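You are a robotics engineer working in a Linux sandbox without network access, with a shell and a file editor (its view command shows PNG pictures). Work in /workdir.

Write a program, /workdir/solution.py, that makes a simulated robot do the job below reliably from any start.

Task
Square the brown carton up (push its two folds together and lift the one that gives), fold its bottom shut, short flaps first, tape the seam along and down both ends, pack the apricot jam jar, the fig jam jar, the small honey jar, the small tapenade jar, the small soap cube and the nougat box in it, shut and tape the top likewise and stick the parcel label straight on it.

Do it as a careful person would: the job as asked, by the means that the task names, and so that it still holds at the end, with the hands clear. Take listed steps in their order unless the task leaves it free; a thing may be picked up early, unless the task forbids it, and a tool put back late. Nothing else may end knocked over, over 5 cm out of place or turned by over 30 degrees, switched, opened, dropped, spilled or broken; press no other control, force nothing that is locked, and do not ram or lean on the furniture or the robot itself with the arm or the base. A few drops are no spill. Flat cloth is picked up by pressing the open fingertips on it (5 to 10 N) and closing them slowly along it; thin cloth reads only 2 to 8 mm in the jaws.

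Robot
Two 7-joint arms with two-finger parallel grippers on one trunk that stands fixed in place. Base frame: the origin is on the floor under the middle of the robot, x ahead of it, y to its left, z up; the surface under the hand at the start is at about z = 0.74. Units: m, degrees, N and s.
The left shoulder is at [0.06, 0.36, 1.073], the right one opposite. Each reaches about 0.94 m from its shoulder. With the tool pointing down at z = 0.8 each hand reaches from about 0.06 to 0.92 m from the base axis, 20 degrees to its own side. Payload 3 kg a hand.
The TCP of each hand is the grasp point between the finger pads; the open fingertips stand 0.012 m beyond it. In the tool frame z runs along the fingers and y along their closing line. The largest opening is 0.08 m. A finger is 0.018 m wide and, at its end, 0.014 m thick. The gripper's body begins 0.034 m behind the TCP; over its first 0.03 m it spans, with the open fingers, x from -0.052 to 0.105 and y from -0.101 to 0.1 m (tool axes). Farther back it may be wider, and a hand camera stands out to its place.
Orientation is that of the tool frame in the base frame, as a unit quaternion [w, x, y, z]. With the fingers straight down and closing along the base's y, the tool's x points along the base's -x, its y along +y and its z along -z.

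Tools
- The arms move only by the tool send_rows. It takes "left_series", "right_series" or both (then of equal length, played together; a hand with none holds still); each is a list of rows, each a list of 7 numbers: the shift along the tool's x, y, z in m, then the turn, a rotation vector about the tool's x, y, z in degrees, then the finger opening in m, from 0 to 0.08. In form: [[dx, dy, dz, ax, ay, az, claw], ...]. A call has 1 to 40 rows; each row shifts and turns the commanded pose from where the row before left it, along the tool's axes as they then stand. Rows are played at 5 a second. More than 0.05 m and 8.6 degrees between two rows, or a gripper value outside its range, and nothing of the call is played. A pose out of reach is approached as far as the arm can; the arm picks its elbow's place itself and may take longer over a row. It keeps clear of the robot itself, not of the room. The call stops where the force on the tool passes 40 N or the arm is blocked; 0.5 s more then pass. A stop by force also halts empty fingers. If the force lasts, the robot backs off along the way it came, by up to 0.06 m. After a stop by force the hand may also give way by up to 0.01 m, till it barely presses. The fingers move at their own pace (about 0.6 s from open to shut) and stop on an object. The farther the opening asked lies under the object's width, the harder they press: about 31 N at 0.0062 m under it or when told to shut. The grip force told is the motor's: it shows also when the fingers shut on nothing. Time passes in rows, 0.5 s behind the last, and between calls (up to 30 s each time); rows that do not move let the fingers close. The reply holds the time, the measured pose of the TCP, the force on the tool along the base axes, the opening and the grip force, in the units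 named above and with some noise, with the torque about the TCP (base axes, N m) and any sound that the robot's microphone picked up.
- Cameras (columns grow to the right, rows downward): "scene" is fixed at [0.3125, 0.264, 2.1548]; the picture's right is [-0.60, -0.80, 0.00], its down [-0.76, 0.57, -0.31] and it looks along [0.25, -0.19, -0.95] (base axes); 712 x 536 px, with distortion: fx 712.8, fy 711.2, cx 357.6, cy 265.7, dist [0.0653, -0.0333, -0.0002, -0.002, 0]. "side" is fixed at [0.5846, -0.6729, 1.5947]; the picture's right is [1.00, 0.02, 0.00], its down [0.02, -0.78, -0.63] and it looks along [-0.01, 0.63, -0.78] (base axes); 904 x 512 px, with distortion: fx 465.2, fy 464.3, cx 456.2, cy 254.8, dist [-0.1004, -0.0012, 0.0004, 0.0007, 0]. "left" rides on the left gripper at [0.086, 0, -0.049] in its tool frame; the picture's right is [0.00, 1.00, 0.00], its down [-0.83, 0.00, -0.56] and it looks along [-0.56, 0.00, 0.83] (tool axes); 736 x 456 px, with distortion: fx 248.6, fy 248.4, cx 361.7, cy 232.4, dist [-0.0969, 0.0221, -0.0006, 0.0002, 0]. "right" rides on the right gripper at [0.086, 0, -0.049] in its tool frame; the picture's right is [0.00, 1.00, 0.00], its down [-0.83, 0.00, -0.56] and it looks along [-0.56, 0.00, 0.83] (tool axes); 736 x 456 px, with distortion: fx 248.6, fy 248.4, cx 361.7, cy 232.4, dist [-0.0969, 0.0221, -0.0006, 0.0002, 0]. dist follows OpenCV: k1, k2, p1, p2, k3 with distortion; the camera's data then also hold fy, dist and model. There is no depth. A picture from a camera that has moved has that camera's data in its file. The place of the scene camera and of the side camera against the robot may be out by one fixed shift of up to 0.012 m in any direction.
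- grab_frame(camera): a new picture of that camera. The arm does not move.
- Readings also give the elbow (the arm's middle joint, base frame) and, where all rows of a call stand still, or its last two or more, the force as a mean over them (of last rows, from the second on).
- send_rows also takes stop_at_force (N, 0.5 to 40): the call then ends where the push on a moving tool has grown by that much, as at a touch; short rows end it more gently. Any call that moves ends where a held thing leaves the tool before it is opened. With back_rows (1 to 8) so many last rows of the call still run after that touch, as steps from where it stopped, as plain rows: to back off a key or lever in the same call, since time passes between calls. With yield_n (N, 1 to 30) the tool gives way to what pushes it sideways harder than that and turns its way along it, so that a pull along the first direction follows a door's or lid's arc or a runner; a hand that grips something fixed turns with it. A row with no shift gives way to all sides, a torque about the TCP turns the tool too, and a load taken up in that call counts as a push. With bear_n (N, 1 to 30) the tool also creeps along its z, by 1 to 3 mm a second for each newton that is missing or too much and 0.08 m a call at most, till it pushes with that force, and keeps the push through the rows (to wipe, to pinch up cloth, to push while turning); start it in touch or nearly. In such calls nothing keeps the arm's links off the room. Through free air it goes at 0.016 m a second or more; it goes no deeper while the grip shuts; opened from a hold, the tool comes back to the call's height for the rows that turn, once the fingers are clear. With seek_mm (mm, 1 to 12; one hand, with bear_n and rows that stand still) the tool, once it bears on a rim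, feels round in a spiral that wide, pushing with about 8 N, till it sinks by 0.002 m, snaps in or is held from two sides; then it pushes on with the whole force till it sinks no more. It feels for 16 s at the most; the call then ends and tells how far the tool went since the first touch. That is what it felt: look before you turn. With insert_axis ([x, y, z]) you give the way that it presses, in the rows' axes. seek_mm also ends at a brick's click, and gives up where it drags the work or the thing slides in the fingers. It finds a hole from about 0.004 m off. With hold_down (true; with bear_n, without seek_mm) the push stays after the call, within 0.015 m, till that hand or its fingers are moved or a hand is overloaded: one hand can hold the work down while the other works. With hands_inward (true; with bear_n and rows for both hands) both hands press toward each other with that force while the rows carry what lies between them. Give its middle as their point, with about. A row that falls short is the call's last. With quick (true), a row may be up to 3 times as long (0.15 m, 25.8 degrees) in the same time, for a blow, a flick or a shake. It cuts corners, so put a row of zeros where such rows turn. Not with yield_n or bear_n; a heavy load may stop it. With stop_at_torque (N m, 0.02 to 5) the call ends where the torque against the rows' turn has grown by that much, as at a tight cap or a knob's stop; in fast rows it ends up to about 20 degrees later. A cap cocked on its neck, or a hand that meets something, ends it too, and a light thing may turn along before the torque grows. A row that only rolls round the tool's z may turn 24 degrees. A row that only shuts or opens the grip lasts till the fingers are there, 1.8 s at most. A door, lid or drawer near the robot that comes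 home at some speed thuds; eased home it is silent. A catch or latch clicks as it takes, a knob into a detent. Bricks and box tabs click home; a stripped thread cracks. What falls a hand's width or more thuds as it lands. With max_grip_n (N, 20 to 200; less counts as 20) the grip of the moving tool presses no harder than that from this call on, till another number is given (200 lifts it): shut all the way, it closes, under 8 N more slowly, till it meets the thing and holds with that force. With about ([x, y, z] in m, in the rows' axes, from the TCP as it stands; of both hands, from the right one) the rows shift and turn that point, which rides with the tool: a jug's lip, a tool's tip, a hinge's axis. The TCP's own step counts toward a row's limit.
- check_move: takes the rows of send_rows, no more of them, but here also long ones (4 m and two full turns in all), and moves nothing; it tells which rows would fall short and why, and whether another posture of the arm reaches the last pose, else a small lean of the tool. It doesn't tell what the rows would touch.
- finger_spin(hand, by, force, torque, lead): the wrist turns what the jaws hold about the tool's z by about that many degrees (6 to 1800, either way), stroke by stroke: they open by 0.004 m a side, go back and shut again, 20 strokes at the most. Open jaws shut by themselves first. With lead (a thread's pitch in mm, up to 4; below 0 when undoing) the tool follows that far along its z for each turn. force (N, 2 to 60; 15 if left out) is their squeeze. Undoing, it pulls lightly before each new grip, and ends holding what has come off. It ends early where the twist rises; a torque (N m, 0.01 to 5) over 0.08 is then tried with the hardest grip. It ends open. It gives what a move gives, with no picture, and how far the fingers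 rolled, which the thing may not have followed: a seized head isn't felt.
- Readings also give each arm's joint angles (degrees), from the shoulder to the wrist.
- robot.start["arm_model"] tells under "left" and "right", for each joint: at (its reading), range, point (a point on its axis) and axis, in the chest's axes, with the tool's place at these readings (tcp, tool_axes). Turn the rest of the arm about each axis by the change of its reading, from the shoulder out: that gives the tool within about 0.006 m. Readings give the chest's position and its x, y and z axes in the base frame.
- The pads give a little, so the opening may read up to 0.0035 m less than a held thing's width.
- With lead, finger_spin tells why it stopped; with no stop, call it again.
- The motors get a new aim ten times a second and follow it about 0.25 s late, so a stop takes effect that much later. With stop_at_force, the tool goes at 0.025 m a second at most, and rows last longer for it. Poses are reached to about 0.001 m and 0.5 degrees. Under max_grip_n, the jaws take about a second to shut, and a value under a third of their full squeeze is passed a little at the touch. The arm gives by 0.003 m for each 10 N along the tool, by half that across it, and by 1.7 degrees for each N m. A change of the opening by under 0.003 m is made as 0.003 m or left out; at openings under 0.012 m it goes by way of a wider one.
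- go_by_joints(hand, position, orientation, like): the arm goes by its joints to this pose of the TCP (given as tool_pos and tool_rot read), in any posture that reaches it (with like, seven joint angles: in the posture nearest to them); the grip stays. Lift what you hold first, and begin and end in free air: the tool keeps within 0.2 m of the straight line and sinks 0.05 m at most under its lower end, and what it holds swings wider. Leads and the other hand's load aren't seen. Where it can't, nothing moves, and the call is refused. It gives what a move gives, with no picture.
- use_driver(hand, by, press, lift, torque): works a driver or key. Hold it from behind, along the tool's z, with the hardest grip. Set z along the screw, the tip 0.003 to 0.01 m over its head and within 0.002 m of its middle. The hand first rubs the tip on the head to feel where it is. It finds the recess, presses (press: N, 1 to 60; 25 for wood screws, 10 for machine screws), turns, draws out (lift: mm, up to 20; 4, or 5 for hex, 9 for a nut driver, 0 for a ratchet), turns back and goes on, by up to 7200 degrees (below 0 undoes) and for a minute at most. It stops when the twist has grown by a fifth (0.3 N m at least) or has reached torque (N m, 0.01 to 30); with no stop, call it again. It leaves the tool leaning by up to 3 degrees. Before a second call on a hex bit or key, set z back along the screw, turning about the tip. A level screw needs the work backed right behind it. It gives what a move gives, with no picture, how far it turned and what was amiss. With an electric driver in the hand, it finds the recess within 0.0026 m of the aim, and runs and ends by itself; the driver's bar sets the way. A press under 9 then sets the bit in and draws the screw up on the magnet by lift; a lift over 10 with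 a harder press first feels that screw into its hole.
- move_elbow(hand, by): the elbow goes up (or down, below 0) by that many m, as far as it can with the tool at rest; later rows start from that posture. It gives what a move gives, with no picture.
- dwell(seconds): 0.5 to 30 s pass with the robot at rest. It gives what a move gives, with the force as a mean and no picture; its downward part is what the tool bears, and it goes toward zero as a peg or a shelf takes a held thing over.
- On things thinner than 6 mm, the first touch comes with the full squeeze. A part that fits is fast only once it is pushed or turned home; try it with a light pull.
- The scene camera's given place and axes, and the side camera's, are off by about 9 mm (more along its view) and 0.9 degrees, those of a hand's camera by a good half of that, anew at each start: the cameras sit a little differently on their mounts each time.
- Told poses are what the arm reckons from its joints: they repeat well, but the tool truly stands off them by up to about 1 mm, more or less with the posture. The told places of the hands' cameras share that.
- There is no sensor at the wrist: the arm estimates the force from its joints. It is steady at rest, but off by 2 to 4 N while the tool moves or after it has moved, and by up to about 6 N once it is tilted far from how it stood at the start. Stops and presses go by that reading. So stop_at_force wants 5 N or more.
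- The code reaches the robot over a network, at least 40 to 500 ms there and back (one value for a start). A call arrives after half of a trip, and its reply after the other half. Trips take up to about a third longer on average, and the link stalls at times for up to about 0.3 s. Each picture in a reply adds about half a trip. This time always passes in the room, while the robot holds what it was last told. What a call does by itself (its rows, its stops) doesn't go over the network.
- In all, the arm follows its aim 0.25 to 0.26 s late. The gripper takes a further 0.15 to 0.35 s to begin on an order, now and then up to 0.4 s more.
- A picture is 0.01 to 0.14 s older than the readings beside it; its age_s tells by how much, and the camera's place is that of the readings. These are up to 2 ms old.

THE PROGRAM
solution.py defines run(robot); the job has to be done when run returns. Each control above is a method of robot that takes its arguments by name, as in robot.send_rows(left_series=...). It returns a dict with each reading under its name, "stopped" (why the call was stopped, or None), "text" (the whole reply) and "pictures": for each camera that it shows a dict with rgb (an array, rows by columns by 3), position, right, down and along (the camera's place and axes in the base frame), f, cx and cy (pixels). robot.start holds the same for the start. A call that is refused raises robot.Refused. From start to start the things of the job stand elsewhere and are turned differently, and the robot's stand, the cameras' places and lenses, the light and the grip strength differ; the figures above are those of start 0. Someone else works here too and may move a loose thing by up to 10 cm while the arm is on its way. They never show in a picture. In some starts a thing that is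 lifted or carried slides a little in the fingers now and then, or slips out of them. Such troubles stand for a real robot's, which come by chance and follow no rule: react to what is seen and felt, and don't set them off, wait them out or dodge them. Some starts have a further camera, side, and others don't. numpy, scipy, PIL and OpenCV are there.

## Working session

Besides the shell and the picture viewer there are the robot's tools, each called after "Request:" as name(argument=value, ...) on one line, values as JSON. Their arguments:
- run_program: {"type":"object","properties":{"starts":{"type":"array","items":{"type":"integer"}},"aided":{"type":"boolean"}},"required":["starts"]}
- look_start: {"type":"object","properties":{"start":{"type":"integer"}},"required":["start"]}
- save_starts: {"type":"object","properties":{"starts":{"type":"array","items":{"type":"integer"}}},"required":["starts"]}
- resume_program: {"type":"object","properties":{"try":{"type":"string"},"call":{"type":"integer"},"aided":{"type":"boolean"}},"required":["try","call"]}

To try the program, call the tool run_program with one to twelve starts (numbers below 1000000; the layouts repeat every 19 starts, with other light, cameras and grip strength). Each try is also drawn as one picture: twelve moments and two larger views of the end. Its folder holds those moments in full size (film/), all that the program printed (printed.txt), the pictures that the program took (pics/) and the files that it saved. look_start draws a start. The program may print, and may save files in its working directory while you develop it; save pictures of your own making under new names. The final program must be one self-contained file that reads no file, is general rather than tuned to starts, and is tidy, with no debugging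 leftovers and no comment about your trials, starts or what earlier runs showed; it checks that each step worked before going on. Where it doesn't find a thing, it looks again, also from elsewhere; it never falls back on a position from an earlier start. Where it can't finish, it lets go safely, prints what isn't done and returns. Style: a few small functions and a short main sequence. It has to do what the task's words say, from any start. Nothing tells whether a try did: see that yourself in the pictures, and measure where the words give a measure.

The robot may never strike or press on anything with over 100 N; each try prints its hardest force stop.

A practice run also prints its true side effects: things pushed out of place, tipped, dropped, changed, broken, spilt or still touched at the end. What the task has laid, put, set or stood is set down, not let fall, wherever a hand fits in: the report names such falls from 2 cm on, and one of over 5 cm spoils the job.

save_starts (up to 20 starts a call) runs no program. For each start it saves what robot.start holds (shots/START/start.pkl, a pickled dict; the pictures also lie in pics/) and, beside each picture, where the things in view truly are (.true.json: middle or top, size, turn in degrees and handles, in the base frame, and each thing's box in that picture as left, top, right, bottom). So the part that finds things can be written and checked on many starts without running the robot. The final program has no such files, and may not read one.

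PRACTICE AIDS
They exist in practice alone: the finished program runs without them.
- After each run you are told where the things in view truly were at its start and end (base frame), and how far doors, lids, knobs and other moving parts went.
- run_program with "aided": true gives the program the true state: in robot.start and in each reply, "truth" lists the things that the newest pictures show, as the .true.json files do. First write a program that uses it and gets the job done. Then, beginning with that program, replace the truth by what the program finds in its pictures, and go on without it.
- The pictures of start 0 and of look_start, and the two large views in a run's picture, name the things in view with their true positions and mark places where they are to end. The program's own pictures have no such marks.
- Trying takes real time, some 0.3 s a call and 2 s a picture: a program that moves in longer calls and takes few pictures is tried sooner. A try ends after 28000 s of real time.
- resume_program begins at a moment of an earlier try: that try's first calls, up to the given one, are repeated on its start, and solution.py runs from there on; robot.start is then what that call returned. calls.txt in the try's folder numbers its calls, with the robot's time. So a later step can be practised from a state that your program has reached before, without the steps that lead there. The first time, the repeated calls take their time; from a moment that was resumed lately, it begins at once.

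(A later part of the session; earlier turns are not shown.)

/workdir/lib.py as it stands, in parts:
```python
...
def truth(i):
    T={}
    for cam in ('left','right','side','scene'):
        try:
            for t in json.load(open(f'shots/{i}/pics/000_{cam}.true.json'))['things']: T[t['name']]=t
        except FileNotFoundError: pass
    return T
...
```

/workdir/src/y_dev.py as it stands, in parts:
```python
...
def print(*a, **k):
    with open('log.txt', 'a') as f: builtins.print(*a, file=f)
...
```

```bash
cd /workdir; cat src/c_box.py
```

```text
# ---------------------------------------------------------------- squaring and turning the carton

FLAP = 0.07
HALF_LONG, HALF_WIDE = 0.1015, 0.0715      # centre to the middle of a wall
ON_FLAPS, ON_BOTTOM = 0.1665, 0.098        # height of the shut upper face


class Box(namedtuple('Box', 'x y yaw height')):
    """The carton standing on the table; `along` is the direction of its seam."""

    @property
    def along(self):
        return turn(Z, self.yaw) @ X

    @property
    def across(self):
        return turn(Z, self.yaw) @ Y

    def at(self, along=0.0, across=0.0, up=0.0):
        return vec(self.x, self.y, TABLE + self.height + up) + along * self.along + across * self.across

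    def hinge(self, side):
        if abs(side @ self.along) > 0.5:
            return self.at(up=-0.0045) + HALF_LONG * side
        return self.at(up=-0.0015) + HALF_WIDE * side


def arc(first, last, step=15.0):
    return np.linspace(first, last, int(np.ceil(abs(last - first) / step)) + 1)


def raised(poses, by):
    return {h: (p[0] + by * Z, *p[1:]) for h, p in poses.items()}


def at_folds(x, y, yaw, squeeze, angle=2, leans=(12, 12), press=0.0):
    """Both hands at the folds of the carton, which lies flat around (x, y) and is opened by `angle`."""
    u = turn(Z, yaw) @ X
    fixed = vec(x, y, TABLE + 0.0055) - (0.17 - squeeze) * u
    gives = (vec(x, y, TABLE + 0.0078 + 0.14 * sin(angle) - press)
             + (0.03 + 0.14 * cos(angle) + 0.003 * sin(angle) - squeeze) * u)
    left, right = lean(-u, -leans[0], -1), lean(u, -leans[1], -1)
    return {'left': (fixed + left @ vec(0.009, 0, -0.0075), left, 0.05),
            'right': (gives + right @ vec(0.009, 0, -0.001), right, 0.05)}


def slide_flat(arms, flat, place):
    """Takes the flat carton by its folds and slides it to `place`, its folds left and right."""
    arms.follow([raised(at_folds(*flat, -0.012), 0.1)])
    arms.follow([at_folds(*flat, -0.012)], 0.02)
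    arms.follow([at_folds(*flat, 0.002)], 0.005)
    dbg('folds', 1)
    arms.follow([at_folds(*pose, 0.002) for pose in np.linspace(flat, (*place, -90), 7)], 0.015, 4)
    dbg('slid', 1)


def square_up(arms, place):
    """Pushes the folds together, lifts the one that gives and bends the tube past square."""
    x, y = place

    def opened(angle, shift=0.08, squeeze=0.004, left=0):
        back = max(0.0, 0.043 - 0.055 / np.tan(np.radians(angle)))       # the wall meets the left hand's body
        press = np.interp(angle, (50, 85, 100, 150), (0, 0.007, 0.007, 0.003))
        leans = left, np.interp(angle, (30, 45, 85), (12, 25, 40))
        poses = at_folds(x, y - shift - back, -90, squeeze, angle, leans, press)
        poses['left'] = (poses['left'][0] + back * Y + min(back, 0.008) * Z, *poses['left'][1:])
        return poses

    arms.follow([at_folds(x, y, -90, 0.003)] + [raised(at_folds(x, y, -90, s), 0.02) for s in (0.003, 0.009)], 0.003)
    dbg('air')
    arms.follow([opened(20, 0, 0.006, 10), opened(30, 0, left=10), opened(38, 0, left=10)], 0.007)
    dbg('38')
    arms.follow([opened(38, left=10), opened(45)], 0.012)
    dbg('45')
    for a in (55,65,75,85,95,102):
        arms.follow([opened(a, squeeze=0.003)], 0.008); dbg(a)
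    arms.move({'left': [(arms.aim['left'][0] + 0.02 * Y + 0.02 * Z,), (arms.aim['left'][0] + 0.14 * Y + 0.2 * Z,)]})
    y -= 0.08 + 0.055

    def bent(angle):
        return at_folds(x, y, -90, 0.002, angle, (0, 40), np.interp(angle, (100, 150), (0.007, 0.003)))['right']
    arms.move({'right': [bent(a) for a in arc(107, 137, 6)]}, 0.012)
    dbg('overbent')
    arms.move({'right': [bent(a) for a in arc(130, 80, 10)]}, 0.012)
    arms.shift('right', vec(0, -0.02, 0.08), step=0.02)
    dbg('rest')
    return x, y + 0.07


def stand_up(arms, flap, height, place):
    """Pinches the upper flap, whose edge is at `flap`, and stands the carton with that flap on top at `place`."""
    level, halfway = frame(X, -Y), turn(Y, 45) @ frame(X, -Y)
    grasp, end = flap + 0.025 * X, vec(*place, TABLE + height + 0.0685 - 0.025)
    arms.move({'right': [(grasp - 0.03 * X + 0.12 * Z, frame(-Z, -Y), 0.05),
                         (grasp - 0.06 * X + 0.08 * Z, halfway), (grasp - 0.05 * X, level)]})
    arms.go('right', grasp, step=0.015)
    arms.grip('right', 0.0)
    dbg('pinched',1)
    arms.move({'right': [(vec(*grasp[:2], 1.0),), (vec(*(grasp + end)[:2] / 2, 1.03), halfway),
                         (vec(*place, 1.0), frame(-Z, -Y)), (end + 0.02 * Z,)]}, 0.025, 6)
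    dbg('above',1)
    arms.go('right', end, step=0.006)
    dbg('set')
    arms.grip('right', 0.03)
    arms.shift('right', 0.08 * Z)


def swing_round(arms, box, place):
    """Pinches the far long flap and turns the standing carton till its seam points ahead."""
    side = box.across * np.sign(box.across[0])
    grasp, end = box.hinge(side) + (FLAP - 0.025) * Z, Box(*place, 0, box.height)
    rot = frame(-Z, np.cross(side, Z))
    arms.move({'right': [(grasp + 0.08 * Z, rot, 0.04), (grasp,)]}, 0.03)
    arms.grip('right', 0.0)
    dbg('pinched')
    target = end.hinge(-Y) + (FLAP - 0.025) * Z
    arms.move({'right': [(grasp + 0.01 * Z,), (target + 0.01 * Z, down(0)), (target,)]}, 0.01, 6)
    arms.grip('right', 0.03)
    arms.shift('right', 0.08 * Z)
    dbg('swung')
    return end


def tip_over(arms, box, place):
    """Takes the carton between both hands and stands it on an end, open toward the robot; its bottom is at `place`."""
    def poses(corner, roll, gap, yaw=0.0):
        rot = turn(Z, yaw) @ turn(Y, roll - 50)
        return {h: (corner + rot @ (s * (0.082 + gap) - 0.026 * Z), rot @ lean(s, -1, -1), 0.024)
                for h, s in SIDES.items()}

    start, end = box.at(-0.103), vec(*place, TABLE + 0.206)
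    arms.follow([poses(start + 0.12 * Z, 50, 0.05, box.yaw), poses(start + 0.04 * Z, 0, 0.02, box.yaw),
                 poses(start, 0, 0.012, box.yaw)])
    arms.follow([poses(start, 0, -0.004, box.yaw)], 0.004)
    dbg('squeezed',1)
    arms.follow([poses(start + (end - start) * r / 90 * (X + Y) + (0.206 * sin(r) + ON_FLAPS * (cos(r) - 1) + 0.02) * Z,
                       r, -0.004, box.yaw * (1 - r / 90)) for r in arc(0, 90)], 0.02, 5)
    dbg('rolled',1)
    arms.follow([poses(end, 90, -0.004), poses(end, 90, 0.015)], 0.005)
    arms.follow([poses(end + 0.1 * Z - 0.04 * X, 50, 0.06)])
    dbg('down')


# ---------------------------------------------------------------- flaps

def on_flap(box, side, angle, rot, claw, face=1, gap=0.0):
    """Pose that touches a flap's outer (1) or inner (-1) face. Angle 0 is upright, 90 shut."""
    radius = np.interp(angle, (30, 70), (0.054, 0.04))
    tilt = np.degrees(np.arctan2(rot[:, 2] @ side, -rot[2, 2]))
    edge = box.hinge(side) + FLAP * (Z * cos(angle) - side * sin(angle))
    angle = max(angle, tilt) if face > 0 else min(angle, tilt)      # else its edge meets the finger's side
    outward, normal = Z * cos(angle) - side * sin(angle), face * (side * cos(angle) + Z * sin(angle))
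    return touch(edge - (FLAP - radius) * outward, normal, rot, claw, gap + 0.0015)


def bend_pair(arms, box, left, first, last, leans, camera=-1):
    """Bends two opposite flaps, the left hand's toward `left`, to an angle and eases them back to rest.

    `leans` holds how far each hand leans outward at a flap that is spread and at one that is upright.
    """
    face = np.sign(last - first)

    def poses(angle, gap=0.0):
        return {h: on_flap(box, s, angle, lean(s, np.interp(angle, (-50, 0), tilts), camera), 0.06, face, gap)
                for h, s, tilts in zip(HANDS, (left, -left), leans)}
    arms.follow([raised(poses(first, 0.015), 0.07), poses(first, 0.015)])
    arms.follow([poses(a) for a in arc(first, last)], 0.01)
    dbg('bent',1)
    arms.follow([poses(a) for a in arc(last, last - 60 * face)] + [raised(poses(last - 60 * face, 0.01), 0.08)], 0.02)
    dbg('let go')


def on_seam(box, up):
    """Left hand with one finger on each long flap, out of the way of the tape's far half."""
    return touch(box.at(-0.06, 0, up), Z, lean(unit(box.across - box.along), 30, -1), 0.06)


def fold_long_flaps(arms, box, first):
    """Holds the short flaps down and folds the long ones over them; the left hand keeps them shut."""
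    holder = lean(box.across, 20)

    def hold(up):
        return touch(box.at(across=0.0085, up=up), Z, holder, 0.08)

    def right(angle, gap=0.0):
        pos, rot, claw = on_flap(box, -box.across, angle, lean(-box.across, 70), 0.02, gap=gap)
        return pos + 0.04 * box.along, rot, claw

    def left(angle, gap=0.0):
        return on_flap(box, box.across, angle, lean(box.across, 30, -1), 0.06, gap=gap)

    arms.move({'left': [(box.at(0, 0.1, 0.17), down(), 0.08), hold(0.1)],
               'right': [(box.at(0.04, -0.17, 0.12), down()), right(first, 0.015)]})
    arms.move({'left': [hold(0.05), hold(-0.0045)]}, 0.008)
    dbg('held',1)
    arms.move({'right': [right(a) for a in arc(first, 60)]}, 0.008)
    dbg('right')
    arms.shift('left', -0.11 * holder[:, 2], step=0.02)
    arms.move({'left': [(box.at(-0.02, 0.16, 0.15), down()), (box.at(0, 0.15, 0.13), left(first)[1]), left(first, 0.015)]})
    arms.move({'left': [left(a) for a in arc(first, 60)]}, 0.008)
    dbg('left',1)
    arms.follow([{'left': left(a), 'right': right(a)} for a in (75, 90, 94)], 0.006)
    dbg('both')
    arms.move({'left': [left(84), on_seam(box, 0.004), on_seam(box, -0.007)]}, 0.008, 6)
    dbg('swung',1)
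    arms.move({'right': [right(80), (box.at(0.04, -0.15, 0.12),)]}, 0.025)
    dbg('rest')


# ---------------------------------------------------------------- tape

ROLLER = vec(-0.188, -0.034, 0.0)       # the gun's roller, seen from the hand that holds it


def gun_pose(box, along, up, tilt):
    """Hand pose that puts the roller's axle there; `tilt` swings the handle toward the robot."""
    rot = turn(box.across, -tilt) @ frame(box.across, Z)
    return box.at(along, 0, up + 0.003) - rot @ ROLLER, rot


def take_gun(arms, gun):
    grasp = vec(*gun[:2], TABLE + 0.029) + turn(Z, gun[2]) @ vec(-0.046, -0.016, 0)
    arms.move({'right': [(grasp + 0.25 * Z, down(gun[2]), 0.06), (grasp + 0.04 * Z,)]})
    arms.go('right', grasp, step=0.015)
    arms.grip('right', 0.0)
    dbg('gun')
    arms.go('right', grasp + 0.28 * Z, step=0.03)
    return grasp, down(gun[2])


def put_gun_back(arms, grasp, rot):
    arms.move({'right': [(vec(0.5, -0.2, 1.1), lean(-Y, 90)), (grasp + 0.28 * Z, rot), (grasp + 0.025 * Z,)]})
    arms.go('right', grasp, step=0.006)
    arms.grip('right', 0.05)
    arms.shift('right', 0.25 * Z)


def run_tape(arms, box):
    """Holds the long flaps down and rolls tape up the far wall, along the seam and down the near wall."""
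    end = 0.103
    flank = lean(box.across, 45, -1)

    def roll(points, step=0.008, twist=4.0):
        arms.move({'right': [gun_pose(box, *p) for p in points]}, step, twist)
        p, R = arms.pose('right'); a, Ra = arms.aim['right']
        dbg(('roll', np.round(points[-1],3).tolist(), f0(p+R@ROLLER-a-Ra@ROLLER,1000)))

    arms.go('right', gun_pose(box, end + 0.03, 0.08, -10)[0] - 0.12 * box.across, gun_pose(box, 0, 0, -10)[1])
    roll([(end + 0.03, 0.06, -10), (end + 0.02, -0.045, -10)], 0.03)
    roll([(end + 0.009, -0.045, -10)], 0.004)
    roll([(end + 0.009, -0.005, -10)])
    roll([(end + 0.013 * cos(a), 0.013 * sin(a), -10) for a in (30, 60, 90)] + [(end - 0.008, 0.01, -10)], 0.004)
    roll([(end - 0.04, 0.009, -5), (end - 0.07, 0.009, -5)])
    arms.move({'left': [on_seam(box, 0.004), touch(box.at(-0.02, 0.053, 0.004), Z, flank, 0.08),
                        touch(box.at(-0.02, 0.053, -0.008), Z, flank, 0.08)]}, 0.01, 6)
    dbg('flank')
    roll([(end - 0.12, 0.009, 0), (end - 0.15, 0.009, 20), (end - 0.18, 0.009, 40), (end - 0.2, 0.009, 55)])
    roll([(-end - 0.013 * sin(a), 0.013 * cos(a), 60) for a in (30, 60, 90)] + [(-end - 0.01, -0.008, 60)], 0.004)
    roll([(-end - 0.009, -0.068, 60)])
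    roll([(-end - 0.012, -0.068, 50), (-end - 0.012, -0.068, 42), (-end - 0.015, -0.068, 36)], twist=3)
    roll([(-end - 0.05, -0.06, 36), (-end - 0.08, 0.03, 20)], 0.02)
    arms.move({'left': [(box.at(0, 0.1, 0.06),), (box.at(-0.05, 0.22, 0.2), lean(Y, 0, -1))]})


# ---------------------------------------------------------------- packing

Good = namedtuple('Good', 'name width height grip slot')
GOODS = [Good('apricot jam jar', 0.049, 0.058, 0.017, (1, -1)), Good('fig jam jar', 0.049, 0.058, 0.017, (1, 1)),
         Good('small honey jar', 0.049, 0.058, 0.017, (-1, -1)), Good('small tapenade jar', 0.049, 0.058, 0.017, (-1, 1)),
         Good('small soap cube', 0.046, 0.045, 0.014, (0, -1)), Good('nougat box', 0.05, 0.04, 0.012, (0, 1))]


def pack(arms, box, good, at):
    """Takes one of the goods from `at` (x, y, yaw) and stands it in its slot."""
    end, row = good.slot
    yaw = -90 if end else (at[2] + 135) % 90 - 135
    held = lean(Y, -10 if row > 0 else 0, -1)       # lifts the camera clear of the left flap
    lift = good.height - good.grip + 0.012
    grasp = vec(*at[:2], TABLE + 0.005 + lift)
    arms.move({'left': [(vec(*at[:2], 0.93), turn(Z, yaw + 90) @ held, 0.066), (grasp + 0.03 * Z,)]})
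    arms.go('left', grasp, step=0.012)
    width = arms.grip('left', 0.02)
    dbg('got', 0, 'l')
    tilt = turn(Z, box.yaw) @ turn(Y, -15 * end)    # keeps the outer finger off the end wall
    base = box.at(0.066 * end, 0.003 + 0.033 * row, 0.008 + 0.007 * abs(end) - box.height)
    target, rot = base + lift * tilt[:, 2], tilt @ held
    if not end:                                     # the hand is as long as the carton and stays above it
        target[2] = box.at(up=-0.033 + 0.003 * (row > 0))[2]
    arms.move({'left': [(vec(*at[:2], 0.95),), (vec(*target[:2], 0.95), rot), (target + 0.04 * Z,)]}, 0.03)
    arms.go('left', target, step=0.008)
    dbg('in', 0, 'l')
    arms.grip('left', width + 0.008)
    arms.move({'left': [(target + 0.02 * tilt[:, 2],), (vec(*target[:2], 0.93),)]}, 0.02)
    dbg('out', 0, 'l')
```

```bash
cd /workdir; cat src/y_dev.py; cat e.py; ls runs/034*/ runs/034*/pics | head -80; cat lib.py mont.py crop.py
```

```text
# ================= development harness
import builtins
def print(*a, **k):
    with open('log.txt', 'a') as f: builtins.print(*a, file=f)
np.set_printoptions(precision=4, suppress=True, linewidth=200)
V = vec
class Spy:
    def __init__(s, robot): s.r = robot; s.n = CALL0; s.start = robot.start; s.Refused = robot.Refused; s.truth = {}; s.all = {}; s.take(robot.start)
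    def take(s, rep):
        if rep.get('truth'): s.truth = {t['name']: t for t in rep['truth']}; s.all.update(s.truth)
        notes = [l for l in rep.get('text','').split('\n') if ': [' not in l and '_width' not in l and '_grasp' not in l and not l.startswith(('clock','stop')) and l not in ('heard: rip','heard: rip, rip')]
        if notes and 'left_tool_pos' in rep and s.n > CALL0: print('  NOTE', s.n, notes)
        if rep.get('stopped'): print('  STOP', s.n, rep['stopped'][:70])
        return rep
    def __getattr__(s, k):
        def call(**kw):
            s.n += 1; return s.take(getattr(s.r, k)(**kw))
        return call
def f0(v, k=1): return ','.join('%.0f' % x for x in np.asarray(v)*k)
def state():
    T = A.robot.truth; c = T.get('brown carton', {}); i = T.get('brown carton inside', {})
    a = {''.join(w[0] for w in k.split()[2:4]).upper(): t['now'] for k, t in T.items() if 'now' in t}
    w = [180-v if k=='BW' else v for k,v in a.items() if k[1]=='W']
    return ('th %.0f ' % w[0] if w else '') + ' '.join('%s:%.0f' % kv for kv in sorted(a.items()) if kv[0][1]!='W' and abs(kv[1])>1.5) + (f" in {f0(i['top'],1000)} y{i['yaw']:.0f}" if i else '') + (f" t{c['tilt']}" if c else '')
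def dbg(tag='', q=False, hands='lr'):
    r = A.reading
    print(f'#{A.robot.n}', tag, *[f"|{h[0]} {f0(A.pose(h)[0],1000)} e {f0(A.lag(h),1000)} F {f0(r[h+'_force'])}" + (f" w {1000*r[h+'_width']:.1f}" if r[h+'_grasp_force']>3 else '') + (f" q {f0(r[h+'_joint angles'])}" if q else '') for h in HANDS if h[0] in hands], '|', state())
def dump(word='carton'):
    for k,t in A.robot.truth.items():
        if word in k: print('  ', k.replace('brown carton',''), t.get('centre',t.get('top')), t.get('pivot',''), t.get('now',''), t.get('yaw',''), t.get('tilt',''))
def true_box(height, base=0):
    A.look('scene'); t = A.robot.truth.get('brown carton inside')
    if not t: A.look('side'); t = A.robot.all['brown carton inside']
    return Box(t['top'][0], t['top'][1], (t['yaw']-base+90)%180-90+base, height)
def run(robot):
    global A
    A = Arms(Spy(robot))
    try: experiment(A)
    except Failed as e:
        print('FAILED', e); dbg('abort', 1); A.look('side'); A.look('scene')
CALL0 = 0
def true_thing(name):
    for cam in ('scene','side','left','right'):
        A.look(cam)
        if name in A.robot.truth: t=A.robot.truth[name]; return V(*t['centre'][:2], t['yaw'])
    raise Failed('no '+name)
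def park(a, y=0.0):
    a.move({'left':(V(0.42,y+0.25,1.08),down(0)), 'right':(V(0.42,y-0.25,1.08),down(0))})
def st_square(a, place):
    c=true_thing('brown carton'); flat=c+V(0.07*cos(c[2]),0.07*sin(c[2]),0); print(flat)
    slide_flat(a, flat, place); return square_up(a, place)
def st_stand(a, y0):
    c=true_thing('brown carton'); print(c)
    stand_up(a, V(c[0]-0.119,c[1],0.885), ON_FLAPS, (0.57+HALF_WIDE,y0))
def st_short(a, y0):
    box=true_box(ON_FLAPS,90); print(box); S={'left':box.along,'right':-box.along}
    a.move({'left':(box.at(0.2,0,0.15),down(0)),'right':(box.at(-0.2,0,0.15),down(0))})
    bend_pair(a, box, box.along, 0, 118, [(75,75)]*2, 1)
    a.move({'left':(box.at(0.25,0,0.17),down(0)),'right':(box.at(-0.15,0,0.17),down(0))})
    swing_round(a, true_box(ON_FLAPS,90), (0.57,y0))
def st_long(a, height, first):
    box=true_box(height); print(box); fold_long_flaps(a, box, first)
def st_tape(a, height):
    a.home(['right'])
    held=take_gun(a, true_thing('green tape gun')); box=true_box(height); print(box)
    run_tape(a, box); a.look('side'); print(a.heard[-60:]); put_gun_back(a,*held)
def st_flip(a, y0):
    box=true_box(ON_FLAPS); print(box)
    tip_over(a, box, (0.61,y0)); a.look('side'); dump('top flap')
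    a.go('left',V(0.5,0.3,1.05),down(0))
    stand_up(a, V(0.61-ON_FLAPS,y0,TABLE+0.2045), ON_BOTTOM, (0.57+HALF_LONG,y0)); a.look('side')
def st_spread(a,skip=0):
    box=true_box(ON_BOTTOM); print(box)
    S={'left':-box.along,'right':box.along}
    L={'left':box.across,'right':-box.across}
    a.move({'left':(box.at(0,0.15,0.17),down(0)), 'right':(box.at(0,-0.15,0.17),down(0))})
    if not skip: bend_pair(a, box, box.across, 0, -148, [(0,5)]*2); a.look('side')
    box=true_box(ON_BOTTOM); print(box)
    a.move({'left':(box.at(-0.13,0.15,0.17),down(0)), 'right':(box.at(0.08,-0.15,0.17),down(90))})
    bend_pair(a, box, -box.along, 0, -100, ENDS); a.look('side')
def st_pack(a):
    a.go('right',V(0.6,-0.25,1.05),down(90)); a.go('right',V(0.45,-0.3,1.05),down(0)); a.go('left',V(0.45,0.25,1.05),down(0))
    for g in GOODS:
        at=true_thing(g.name); box=true_box(ON_BOTTOM); pack(a, box, g, at); print(g.name, box)
    a.go('left',V(0.45,0.1,1.0),down(0)); a.look('left')
    for g in GOODS: t=a.robot.truth.get(g.name); print(g.name, t and (t['centre'],t['yaw'],t['tilt']))
def st_top(a):
    box=true_box(ON_BOTTOM); print(box)
    S={'left':-box.along,'right':box.along}; L={'left':box.across,'right':-box.across}
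    a.move({'left':(box.at(-0.17,0.15,0.17),down(0)), 'right':(box.at(0.13,-0.15,0.17),down(90))})
    bend_pair(a, box, -box.along, -50, 116, ENDS); a.home()
    box=true_box(ON_BOTTOM); print(box)
    bend_pair(a, box, box.across, -80, 0, [(35,35)]*2); a.home()
ENDS=[(10,28),(0,14)]
CALL0=268
def experiment(a):
    st_long(a, ON_BOTTOM, -30); st_tape(a, ON_BOTTOM)
    box=true_box(ON_BOTTOM); a.home()
    a.go('left',box.at(-0.2,0,0.1),down(0)); a.look('left'); a.go('left',box.at(-0.1,0.3,0.2),down(0))
    a.go('right',box.at(0.1,-0.1,0.2),down(90));a.go('right',box.at(0.13,0,0.1),down(179)); a.look('right'); a.go('right',box.at(0.1,-0.1,0.2),down(90)); a.home()
    t=true_thing('parcel label'); a.go('right',V(t[0]-0.08,t[1],0.93),down(0)); a.look('right'); dump('label'); dump('feed'); print(a.robot.truth['parcel label'])
    a.go('right',V(t[0]-0.12,t[1],0.87),lean(-X,20,-1)); a.look('right'); a.look('side')
runs/034_start13/:
calls.txt
film
film.png
log.txt
pics
printed.txt
solution.py

runs/034_start13/pics:
330_scene.json
330_scene.png
342_scene.json
342_scene.png
343_side.json
343_side.png
344_left.json
344_left.png
345_right.json
345_right.png
350_scene.json
350_scene.png
351_side.json
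351_side.png
367_side.json
367_side.png
372_scene.json
372_scene.png
373_side.json
373_side.png
377_left.json
377_left.png
381_right.json
381_right.png
384_scene.json
384_scene.png
386_right.json
386_right.png
388_right.json
388_right.png
389_side.json
389_side.png
import pickle, cv2, numpy as np, json
def proj(c,P):
    P=np.asarray(P,float); d=P-np.array(c['position'])
    z=d@np.array(c['along']); x=d@np.array(c['right'])/z; y=d@np.array(c['down'])/z
    k1,k2,p1,p2,k3=c.get('dist',[0]*5); r2=x*x+y*y; g=1+k1*r2+k2*r2*r2+k3*r2**3
    xd=x*g+2*p1*x*y+p2*(r2+2*x*x); yd=y*g+p1*(r2+2*y*y)+2*p2*x*y
    return np.stack([c['cx']+c['f']*xd,c['cy']+c.get('fy',c['f'])*yd],-1)
def ray(c,uv):
    K=np.array([[c['f'],0,c['cx']],[0,c.get('fy',c['f']),c['cy']],[0,0,1]])
    n=cv2.undistortPointsIter(np.array(uv,float).reshape(-1,1,2),K,np.array(c['dist'],float),None,None,(3,50,1e-9)).reshape(-1,2)
    return n[:,:1]*np.array(c['right'])+n[:,1:]*np.array(c['down'])+np.array(c['along'])
def onz(c,uv,z):
    r=ray(c,uv); p=np.array(c['position']); return p+r*((z-p[2])/r[:,2:])
def top(c,z,x0=0.3,x1=1.1,y0=-0.65,y1=0.65,s=0.002):
    xs=np.arange(x1,x0,-s); ys=np.arange(y1,y0,-s)
    X,Y=np.meshgrid(xs,ys,indexing='ij')
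    uv=proj(c,np.stack([X,Y,X*0+z],-1)).astype(np.float32)
    return cv2.remap(c['rgb'],uv[...,0],uv[...,1],cv2.INTER_CUBIC)
def loadpic(p):
    c=json.load(open(p.replace('.png','.json'))); c['rgb']=cv2.imread(p)[:,:,::-1].copy(); return c
def start(i): return pickle.load(open(f'shots/{i}/start.pkl','rb'))
def truth(i):
    T={}
    for cam in ('left','right','side','scene'):
        try:
            for t in json.load(open(f'shots/{i}/pics/000_{cam}.true.json'))['things']: T[t['name']]=t
        except FileNotFoundError: pass
    return T
def grid(ims,n):
    ims=list(ims)
    while len(ims)%n: ims.append(ims[0]*0)
    return np.vstack([np.hstack(ims[k:k+n]) for k in range(0,len(ims),n)])
def tri(obs):
    A=np.zeros((3,3));b=np.zeros(3)
    for c,uv in obs:
        r=ray(c,uv)[0]; r/=np.linalg.norm(r); M=np.eye(3)-np.outer(r,r); A+=M; b+=M@np.array(c['position'])
    p=np.linalg.solve(A,b); return p,[float(np.round(np.linalg.norm(proj(c,p)-uv),1)) for c,uv in obs]
np.set_printoptions(precision=4, suppress=True, linewidth=200)
import sys,glob
from lib import *
# usage: mont.py out ncols scale files...
out,n,sc=sys.argv[1],int(sys.argv[2]),float(sys.argv[3])
ims=[]
for f in sys.argv[4:]:
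    im=cv2.imread(f); 
    ims.append((f,im))
h=int(456*sc); w=int(736*sc); o=[]
for f,im in ims:
    k=min(h/im.shape[0],w/im.shape[1]); im=cv2.resize(im,None,fx=k,fy=k,interpolation=cv2.INTER_AREA if k<1 else cv2.INTER_CUBIC)
    c=np.zeros((h,w,3),np.uint8); c[:im.shape[0],:im.shape[1]]=im[:h,:w]
    cv2.putText(c,f.split('/')[-1][:-4],(5,18),0,0.6,(0,255,0),2); o.append(c)
cv2.imwrite(out,grid(o,n))
import sys
from lib import *
# crop.py out ncols size  file:u,v,r ...
out,n,S=sys.argv[1],int(sys.argv[2]),int(sys.argv[3]); o=[]
for a in sys.argv[4:]:
    f,q=a.split(':'); q=[float(x) for x in q.split(',')]
    c=loadpic(f)
    if len(q)==4:
        u,v=proj(c,q[:3]); r=q[3]*c['f']/np.dot(np.array(q[:3])-c['position'],c['along'])
    else: u,v,r=q
    k=S/2/r; M=np.array([[k,0,S/2-k*u],[0,k,S/2-k*v]])
    im=cv2.warpAffine(c['rgb'][:,:,::-1],M,(S,S),flags=cv2.INTER_CUBIC)
    im=(255*(im/255.)**0.7).astype(np.uint8)
    cv2.putText(im,f.split('/')[-1][:-4],(5,18),0,0.6,(0,255,0),2); o.append(im)
cv2.imwrite(out,grid(o,n))
```

```bash
cd /workdir; P=runs/034_start13/pics; python mont.py v/a.png 2 1.0 $P/377_left.png $P/381_right.png $P/386_right.png $P/388_right.png; python crop.py v/b.png 3 480 $P/367_side.png:0.573,0.041,0.82,0.17 $P/384_scene.png:0.573,0.041,0.82,0.17 $P/389_side.png:0.573,0.041,0.82,0.17; ./L | tail -45
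```

```text
runs/034_start13 09:38:21
Box(x=0.573, y=0.041, yaw=0.0, height=0.098)
#271 held |l 572,53,848 e -1,-0,0 F -2,1,3 q 9,27,21,123,21,24,98 |r 612,-89,875 e -1,0,-1 F 1,-1,-0 q -4,34,18,116,82,59,35 | th 90 BB:90 BT:-28 FB:90 FT:-26 LT:91 RT:90 in 573,41,747 y0 t90
#272 right |l 572,54,848 e -1,-0,1 F -1,-0,3 |r 611,-6,869 e -2,2,0 F 2,-2,5 | th 90 BT:61 FB:90 FT:-26 LT:90 RT:90 in 573,41,747 y0 t90
#275 left |l 572,81,871 e -1,-1,1 F -0,-0,3 q 1,23,25,126,42,27,-104 |r 611,-7,869 e -2,1,0 F -0,-2,3 q 2,38,21,111,87,52,36 | th 90 BT:61 FB:90 FT:59 LT:88 RT:88 in 573,41,747 y0 t90
#276 both |l 571,78,853 e -2,-0,2 F 0,1,4 |r 611,1,850 e -2,2,2 F 0,-1,6 | th 90 BT:90 FB:90 FT:90 LT:90 RT:90 in 573,41,747 y0 t90
#277 swung |l 508,46,852 e -1,1,6 F 3,1,16 q -8,35,55,133,73,-23,-89 |r 611,1,850 e -2,2,2 F 1,-1,6 q 2,41,21,109,87,52,34 | th 90 BT:90 FT:90 LT:90 RT:90 in 573,41,747 y0 t90
#278 rest |l 508,46,852 e -1,1,6 F 4,2,16 |r 612,-108,957 e -1,1,-1 F 1,1,0 | th 90 BT:90 FB:90 FT:90 LB:90 LT:90 in 573,41,747 y0 t90
#286 gun |l 507,46,852 e -1,0,6 F 2,2,17 |r 573,-214,770 e -1,-0,0 F -1,1,0 w 21.9 | th 90 BT:90 FT:90 LT:90 RT:90 t90
Box(x=0.573, y=0.041, yaw=0.0, height=0.098)
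#291 ('roll', [.123, -.045, -10.0], '-0,1,0') |l 507,46,852 e -1,0,6 F 2,2,17 |r 762,42,976 e -1,1,0 F 2,-0,-4 w 21.9 | th 90 BT:90 FT:90 LT:90 RT:90 t90
#292 ('roll', [.112, -.045, -10.0], '2,0,-1') |l 507,46,852 e -1,0,6 F 2,2,18 |r 751,42,976 e -0,1,0 F 3,0,-3 w 21.9 | th 90 BT:90 FT:90 LT:90 RT:90 t90
#293 ('roll', [.112, -.005, -10.0], '2,1,-1') |l 507,46,852 e -1,0,6 F 1,2,18 |r 751,42,1015 e 0,1,-0 F 5,-0,-4 w 21.9 | th 90 BT:90 FT:90 LT:90 RT:90 t90
#294 ('roll', [.095, .01, -10.0], '-2,-0,0') |l 507,46,852 e -1,0,6 F 1,2,19 |r 733,42,1030 e -1,1,0 F 1,2,-4 w 21.9 | th 90 BT:90 FT:90 LT:90 RT:90 t90
#295 ('roll', [.033, .009, -5.0], '-2,1,0') |l 507,46,852 e -1,0,6 F 3,1,17 |r 655,42,1034 e -1,1,-0 F 2,-2,-2 w 21.9 | th 90 BT:90 FT:90 LT:90 RT:90 t90
 NOTE 296 ['heard: snap, rip']
#296 flank |l 552,102,852 e -1,0,7 F -4,0,19 |r 655,42,1034 e -1,1,0 F 2,-1,-2 w 21.9 | th 90 BT:90 FT:90 LT:90 RT:90 t90
 NOTE 297 ['heard: rip, rip, rip, rip']
#298 ('roll', [-.097, .009, 55.0], '-2,0,0') |l 552,103,852 e -1,0,7 F -4,1,21 |r 340,41,987 e -1,0,1 F 0,0,-4 w 21.9 | th 90 BT:90 FT:90 LT:90 RT:90 t90
#299 ('roll', [-.113, -.008, 60.0], '-3,-0,-1') |l 552,103,852 e -1,0,7 F -4,0,21 |r 312,41,957 e -2,-0,1 F -1,-1,-2 w 21.9 | th 90 BT:90 FT:90 LT:90 RT:90 t90
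#300 ('roll', [-.112, -.068, 60.0], '-4,0,-0') |l 552,103,852 e -1,0,7 F -4,0,20 |r 313,42,898 e -2,1,1 F -1,-1,-4 w 21.9 | th 90 BT:90 FT:90 LT:90 RT:90 t90
 NOTE 301 ['heard: snap, rip, snap']
#301 ('roll', [-.118, -.068, 36.0], '-3,0,1') |l 552,103,852 e -1,0,7 F -4,0,20 |r 370,42,946 e -3,1,1 F -4,-2,-1 w 21.9 | th 90 BT:90 FT:90 LT:90 RT:90 t90
#302 ('roll', [-.183, .03, 20.0], '0,0,1') |l 552,103,852 e -1,0,7 F -3,0,19 |r 357,41,1061 e -1,0,1 F 2,0,-3 w 21.9 | th 90 BT:90 FT:90 LT:90 RT:90 t90
rd: snap, ripheard: rip, rip, rip, ripheard: snap, rip, snap
#312 posture left |l 450,280,1080 e -0,0,0 F -0,1,1 q -6,-28,16,144,8,63,5 |r 451,-279,1081 e 1,1,1 F 0,1,-0 q -20,-30,28,144,15,65,-2 | th 90 BT:90 FT:90 LT:90 RT:90 t90
 parcel label [.64, -.364, .815] -76.0 0
 label feeder [.665, -.358, .777] -76.0 0
 label feeder [.665, -.358, .777] -76.0 0
{'name': 'parcel label', 'centre': [.64, -.364, .815], 'size': [.076, .114, .0], 'yaw': -76.0, 'tilt': 0, 'foot_top_z': [.814, .816]}
```

View /workdir/v/a.png

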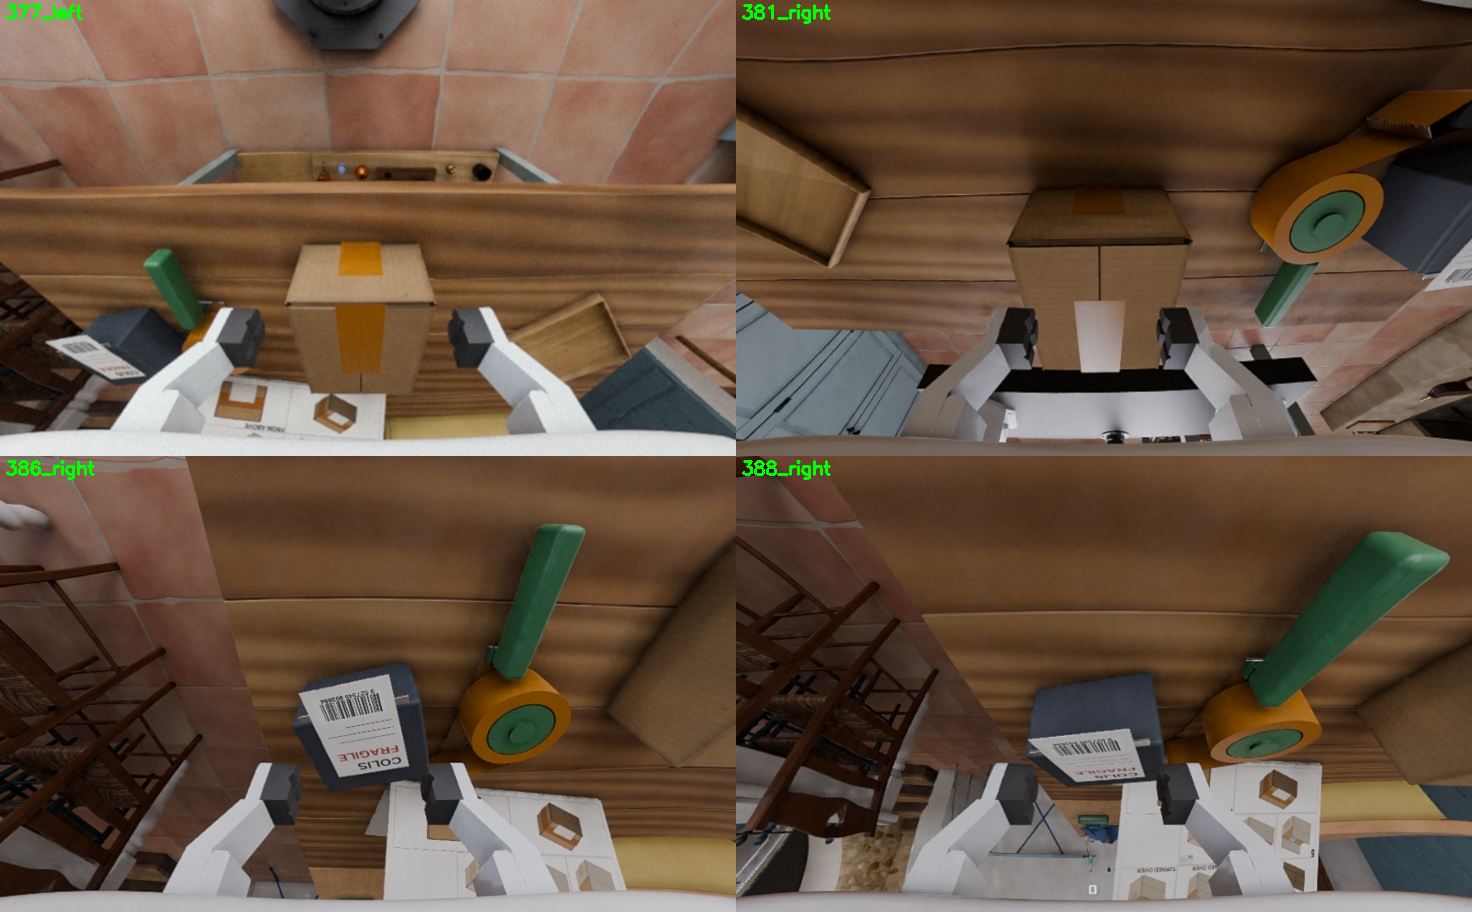

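View /workdir/v/b.png

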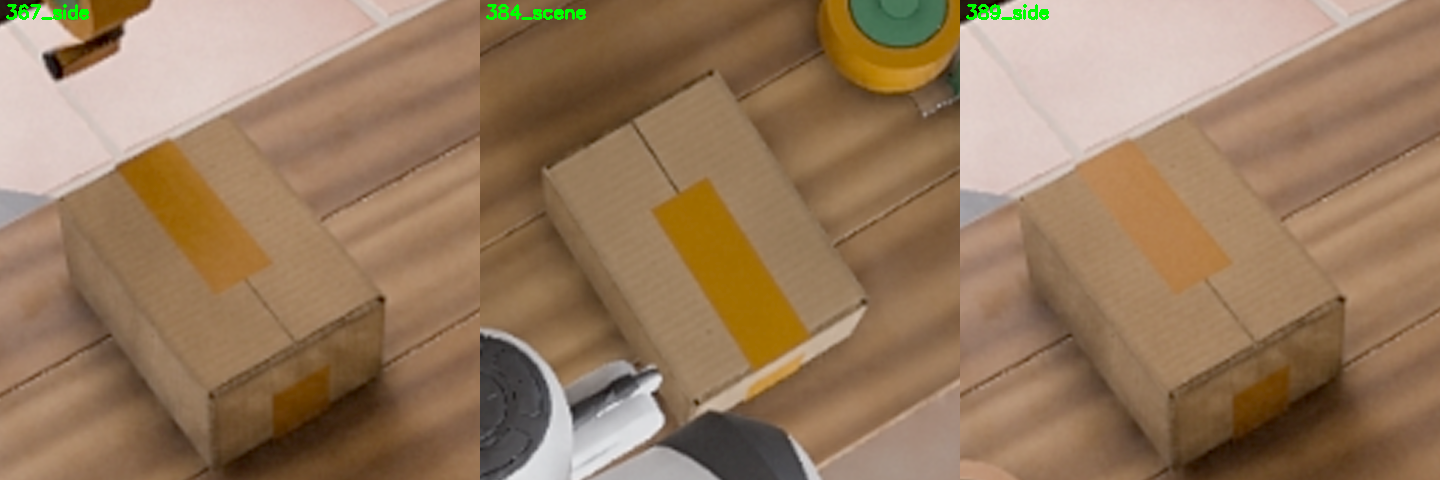

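```bash
cd /workdir; sed -n 285,310p runs/034_start13/calls.txt | cut -c1-200; ls runs/034_start13/film; cat runs/022*/log.txt | cut -c1-200 | tail -50; tail -45 runs/022*/solution.py
```

```text
285 547.7 s send_rows
286 550.1 s send_rows
287 552.9 s send_rows
288 553.0 s grab_frame
289 553.2 s grab_frame
290 557.4 s send_rows
291 559.8 s send_rows
292 561.0 s send_rows
293 562.6 s send_rows
294 565.2 s send_rows
295 568.2 s send_rows
296 571.2 s send_rows
297 580.1 s send_rows
298 581.3 s send_rows
299 584.7 s send_rows
300 586.9 s send_rows
301 589.8 s send_rows
302 592.0 s send_rows
303 594.3 s send_rows
304 594.4 s grab_frame
305 601.1 s send_rows
306 602.7 s send_rows
307 604.7 s send_rows
308 606.7 s send_rows
309 606.8 s grab_frame
310 607.0 s grab_frame
00_463s.png
01_488s.png
02_507s.png
03_507s.png
04_536s.png
05_542s.png
06_553s.png
07_585s.png
08_607s.png
09_607s.png
10_632s.png
11_636s.png
NOTE ['heard: rip']
 roller 686,52,901 e 3,0,-3 F 5,-1,-5 T -20,-54,29 w 21.9 gun -48,17,-2 45,-0,-2 
NOTE ['heard: rip']
 roller 664,53,920 e -3,1,1 F 2,0,3 T -9,43,41 w 21.9 gun -48,17,-3 45,-1,-3 
NOTE ['heard: rip, rip']
0.04 roller 633,53,920 e -2,1,1 F 1,-1,6 T -5,31,35 w 21.9 gun -48,17,-3 46,-0,-2 
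NOTE ['heard: rip']
0.08 roller 592,53,920 e -3,1,1 F 3,-1,6 T -10,23,45 w 21.9 gun -48,17,-3 46,-0,-2 
NOTE ['heard: rip']
0.12 roller 553,54,920 e -2,2,1 F 2,0,6 T -9,38,39 w 21.9 gun -48,17,-2 46,-1,-2 
#144 left off |l 494,52,941 e 0,0,-1 F 1,-0,-1 |r 589,54,1107 e 0,2,1 F 2,0,6 w 21.9 g 45 | th 90 BB:90 FB:90 LB:90 RB:90 [0.574, 0.124, 0.858] 178.0 90
#146 left on |l 574,107,920 e 2,-1,6 F 0,1,16 |r 589,53,1107 e 0,1,1 F 2,0,6 w 21.9 g 46 | th 90 BB:90 FB:90 LB:90 RB:90 [0.574, 0.124, 0.858] 178.0 90
NOTE ['heard: rip']
0.15 roller 526,53,919 e 1,1,1 F 2,1,4 T 18,-22,52 w 21.9 gun -48,17,-2 45,-0,-2 
NOTE ['heard: rip, rip']
0.18 roller 495,53,919 e 0,1,0 F 2,-2,0 T 5,-16,49 w 21.9 gun -48,17,-3 45,-0,-2 
NOTE ['heard: rip']
0.2 roller 475,52,918 e -0,0,-0 F 1,-1,-0 T -10,3,50 w 21.9 gun -47,17,-3 46,0,-2 
NOTE ['heard: rip']
 roller 455,54,897 e -5,2,-4 F -3,1,-2 T -43,96,66 w 21.9 gun -48,17,-2 46,0,-2 
NOTE ['heard: rip']
-0.03 roller 455,54,875 e -6,2,-4 F -5,-2,-1 T -28,101,37 w 21.9 gun -48,17,-2 45,0,-2 
NOTE ['heard: rip']
-0.05 roller 455,54,854 e -6,2,-5 F -4,0,-5 T -2,96,52 w 21.9 gun -48,17,-3 46,1,-2 
#153  |l 574,107,920 e 2,-1,6 F 0,1,15 |r 313,54,982 e -2,2,-1 F -4,0,-5 w 21.9 g 45 | th 90 BB:90 FB:90 LB:90 RB:90 [0.574, 0.126, 0.858] 179.0 90
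50 roller 456,53,858 e -1,1,-1 F 2,1,-3 T -25,46,49 w 21.9 gun -47,17,-3 46,-0,-2 
NOTE ['heard: snap']
42 roller 455,53,858 e -2,1,-2 F -1,1,-5 T -5,57,35 w 21.9 gun -48,16,-3 46,-0,-3 
36 roller 453,53,858 e -2,1,-1 F 1,-1,-5 T -9,65,40 w 21.9 gun -48,17,-3 46,0,-2 
30 roller 450,53,858 e -1,1,-1 F 1,-1,-4 T -32,50,48 w 21.9 gun -48,17,-3 46,0,-2 
24 roller 447,53,859 e -2,1,-0 F -4,0,2 T -63,66,10 w 21.9 gun -48,17,-2 46,1,-2 
 roller 439,53,849 e -0,1,-0 F -2,-0,-1 T -4,46,33 w 21.9 gun -48,17,-2 45,0,-3 
 roller 409,53,848 e 0,1,-1 F 1,-1,-5 T -6,26,43 w 21.9 gun -48,17,-3 46,-0,-2 
#161  |l 574,107,920 e 2,-1,6 F 2,2,16 |r 364,53,1034 e 0,1,-1 F 1,-1,-5 w 21.9 g 45 | th 90 BB:90 FB:90 LB:90 RB:90 [0.574, 0.126, 0.858] 179.0 90
    p, R = b.pose('right')
    f = lambda v, k=1: ','.join('%.0f' % x for x in np.asarray(v)*k)
    print(tag, 'roller', f(p+R@ROLLER,1000), 'e', f(p+R@ROLLER-b.aim['right'][0]-b.aim['right'][1]@ROLLER,1000), 'F', f(b.force('right')), 'T', f(b.last['right_torque'],100), 'w %.1f'%(1000*b.last['right_width']),
        ('gun ' + f(R.T@(V(*t['centre'])-p),1000) + ' ' + f(R.T@(V(*t['handles'][0])-p),1000)) if t else '', [k for k in b.truth if 'tape' in k and 'jar' not in k and 'gun' not in k] or '')
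def tip_on(point, m, R, claw=0.0, gap=0.0, edge=V(-0.009,0,0.012)):
    """TCP so that the fingertips just touch the plane (point, m), the given edge over point"""
    tips = np.array([[x, y*(claw/2+0.014), 0.012] for x in (-0.009,0.009) for y in (-1,1)])
    return point + (gap - ((tips-edge)@R.T@m).min())*m - R@edge
def flap_pt(h, n, a, r):
    t = np.radians(a); d = -n*np.sin(t) + Z*np.cos(t); m = n*np.cos(t) + Z*np.sin(t)
    return h + r*d + 0.0015*m, m
def dump(b):
    for k,t in b.truth.items():
        if 'carton' in k: print(k[13:], t.get('centre',t.get('top')), t.get('pivot',''), t.get('now',''))
def lean(n, deg):
    """hand leaning toward n, camera up"""
    t=np.radians(deg); return frame(-n*np.sin(t)-Z*np.cos(t), -n*np.cos(t)+Z*np.sin(t))
CALL0=137
def main(robot):
    b = Bot(robot); b.claw={'left':0.06,'right':0.0}
    c=V(0.572,0.052,0.9065)
    far=c[0]+0.103; near=c[0]-0.103; y=c[1]; top=c[2]
    Rl=turn(Y,-30)@down(0)
    b.aim['left']=(tip_on(c+V(-0.07,0,-0.009),Z,Rl,0.06,edge=V(0.009,0,0.012)),Rl)
    b.aim['right']=gunat(V(far+0.007,y,top-0.05),-10)[:2]
    G=lambda x,z,l: gunat(V(x,y,top+z+0.003),l)
    b.move(right=[G(far+0.008,-0.005,-10),()],v=0.008); gun(b)
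    b.move(right=[G(far+0.013*np.cos(a),0.013*np.sin(a),-10) for a in np.radians([30,60,90])]+[G(far-0.008,0.010,-10),()],v=0.004); gun(b)
    for x in (0.04,0.08,0.12):
        b.move(right=[G(far-x,0.009,0),()],v=0.008); gun(b,x)
    b.go('left', b.aim['left'][0]+V(-0.01,0,0.03),v=0.005); b.look('left'); b.show('left off')
    R=lean(Y,60); H=lambda z:(tip_on(c+V(0,0.05,z),Z,R,0.08),R,0.08)
    b.move(left=[(c+V(-0.10,0.12,0.06),),(c+V(-0.03,0.13,0.06),R),H(0.01)]); b.move(left=[H(-0.006),()],v=0.004); b.show('left on')
    for x,l in ((0.15,20),(0.18,40),(0.2,55)):
        b.move(right=[G(far-x,0.009,l),()],v=0.008,w=4); gun(b,x)
    b.look('left')
    b.move(right=[G(near-0.013*np.sin(a),0.013*np.cos(a),60) for a in np.radians([30,60,90])]+[G(near-0.009,-0.008,60),()],v=0.004); gun(b)
    for z in (-0.03,-0.05):
        b.move(right=[G(near-0.008,z,60),()],v=0.008); gun(b,z)
    b.show(); b.look('scene')
    for l in (50,42,36,30,24):
        b.move(right=[G(near-0.012-0.028*np.sin(np.radians(max(0,42-l))),-0.05,l),()],v=0.008,w=3); gun(b,l)
    b.move(right=[G(near-0.03,-0.06,24),()],v=0.004); gun(b)
    b.move(right=[G(near-0.06,-0.06,24),()],v=0.004); gun(b)
    b.show(); b.look('side'); b.look('left'); b.look('scene')
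```

```bash
cd /workdir; python mont.py v/a.png 2 1.0 runs/034*/film/07_585s.png runs/034*/film/06_553s.png; ls runs/02[0-3]*/pics | tr '\n' ' '; grep -n -i "heard\|rip\|snap" runs/0[12]*/log.txt | cut -c1-100 | head -40; python - <<'E'
from lib import *
T=truth(13); print(T['green tape gun'])
E
```

```text
runs/020_start13/pics: 127_scene.json 127_scene.png 135_side.json 135_side.png 144_side.json 144_side.png 158_side.json 158_side.png  runs/021_start13/pics: 155_scene.json 155_scene.png 163_scene.json 163_scene.png 182_side.json 182_side.png 183_left.json 183_left.png 184_scene.json 184_scene.png  runs/022_start13/pics: 182_left.json 182_left.png 189_left.json 189_left.png 194_scene.json 194_scene.png 202_side.json 202_side.png 203_left.json 203_left.png 204_scene.json 204_scene.png  runs/023_start13/pics: 213_scene.json 213_scene.png 220_side.json 220_side.png 221_scene.json 221_scene.png runs/012_start13/log.txt:1:grip |l 523,451,1013 e 0,0,0 F 0,0,-1 |r 573,-216,769 e -0,0,-0 F -3,2,-0
runs/021_start13/log.txt:23:NOTE ['heard: rip']
runs/021_start13/log.txt:25:NOTE ['heard: rip']
runs/021_start13/log.txt:27:NOTE ['heard: rip']
runs/021_start13/log.txt:29:NOTE ['heard: rip']
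runs/021_start13/log.txt:34:NOTE ['heard: rip']
runs/022_start13/log.txt:1:NOTE ['heard: rip']
runs/022_start13/log.txt:3:NOTE ['heard: rip']
runs/022_start13/log.txt:5:NOTE ['heard: rip, rip']
runs/022_start13/log.txt:7:NOTE ['heard: rip']
runs/022_start13/log.txt:9:NOTE ['heard: rip']
runs/022_start13/log.txt:13:NOTE ['heard: rip']
runs/022_start13/log.txt:15:NOTE ['heard: rip, rip']
runs/022_start13/log.txt:17:NOTE ['heard: rip']
runs/022_start13/log.txt:19:NOTE ['heard: rip']
runs/022_start13/log.txt:21:NOTE ['heard: rip']
runs/022_start13/log.txt:23:NOTE ['heard: rip']
runs/022_start13/log.txt:27:NOTE ['heard: snap']
{'name': 'green tape gun', 'centre': [0.619, -0.202, 0.769], 'size': [0.307, 0.125, 0.058], 'yaw': -2.0, 'tilt': 0, 'foot_top_z': [0.74, 0.798], 'handles': [[0.526, -0.217, 0.769]], 'box': [484, 186, 538, 258]}
```

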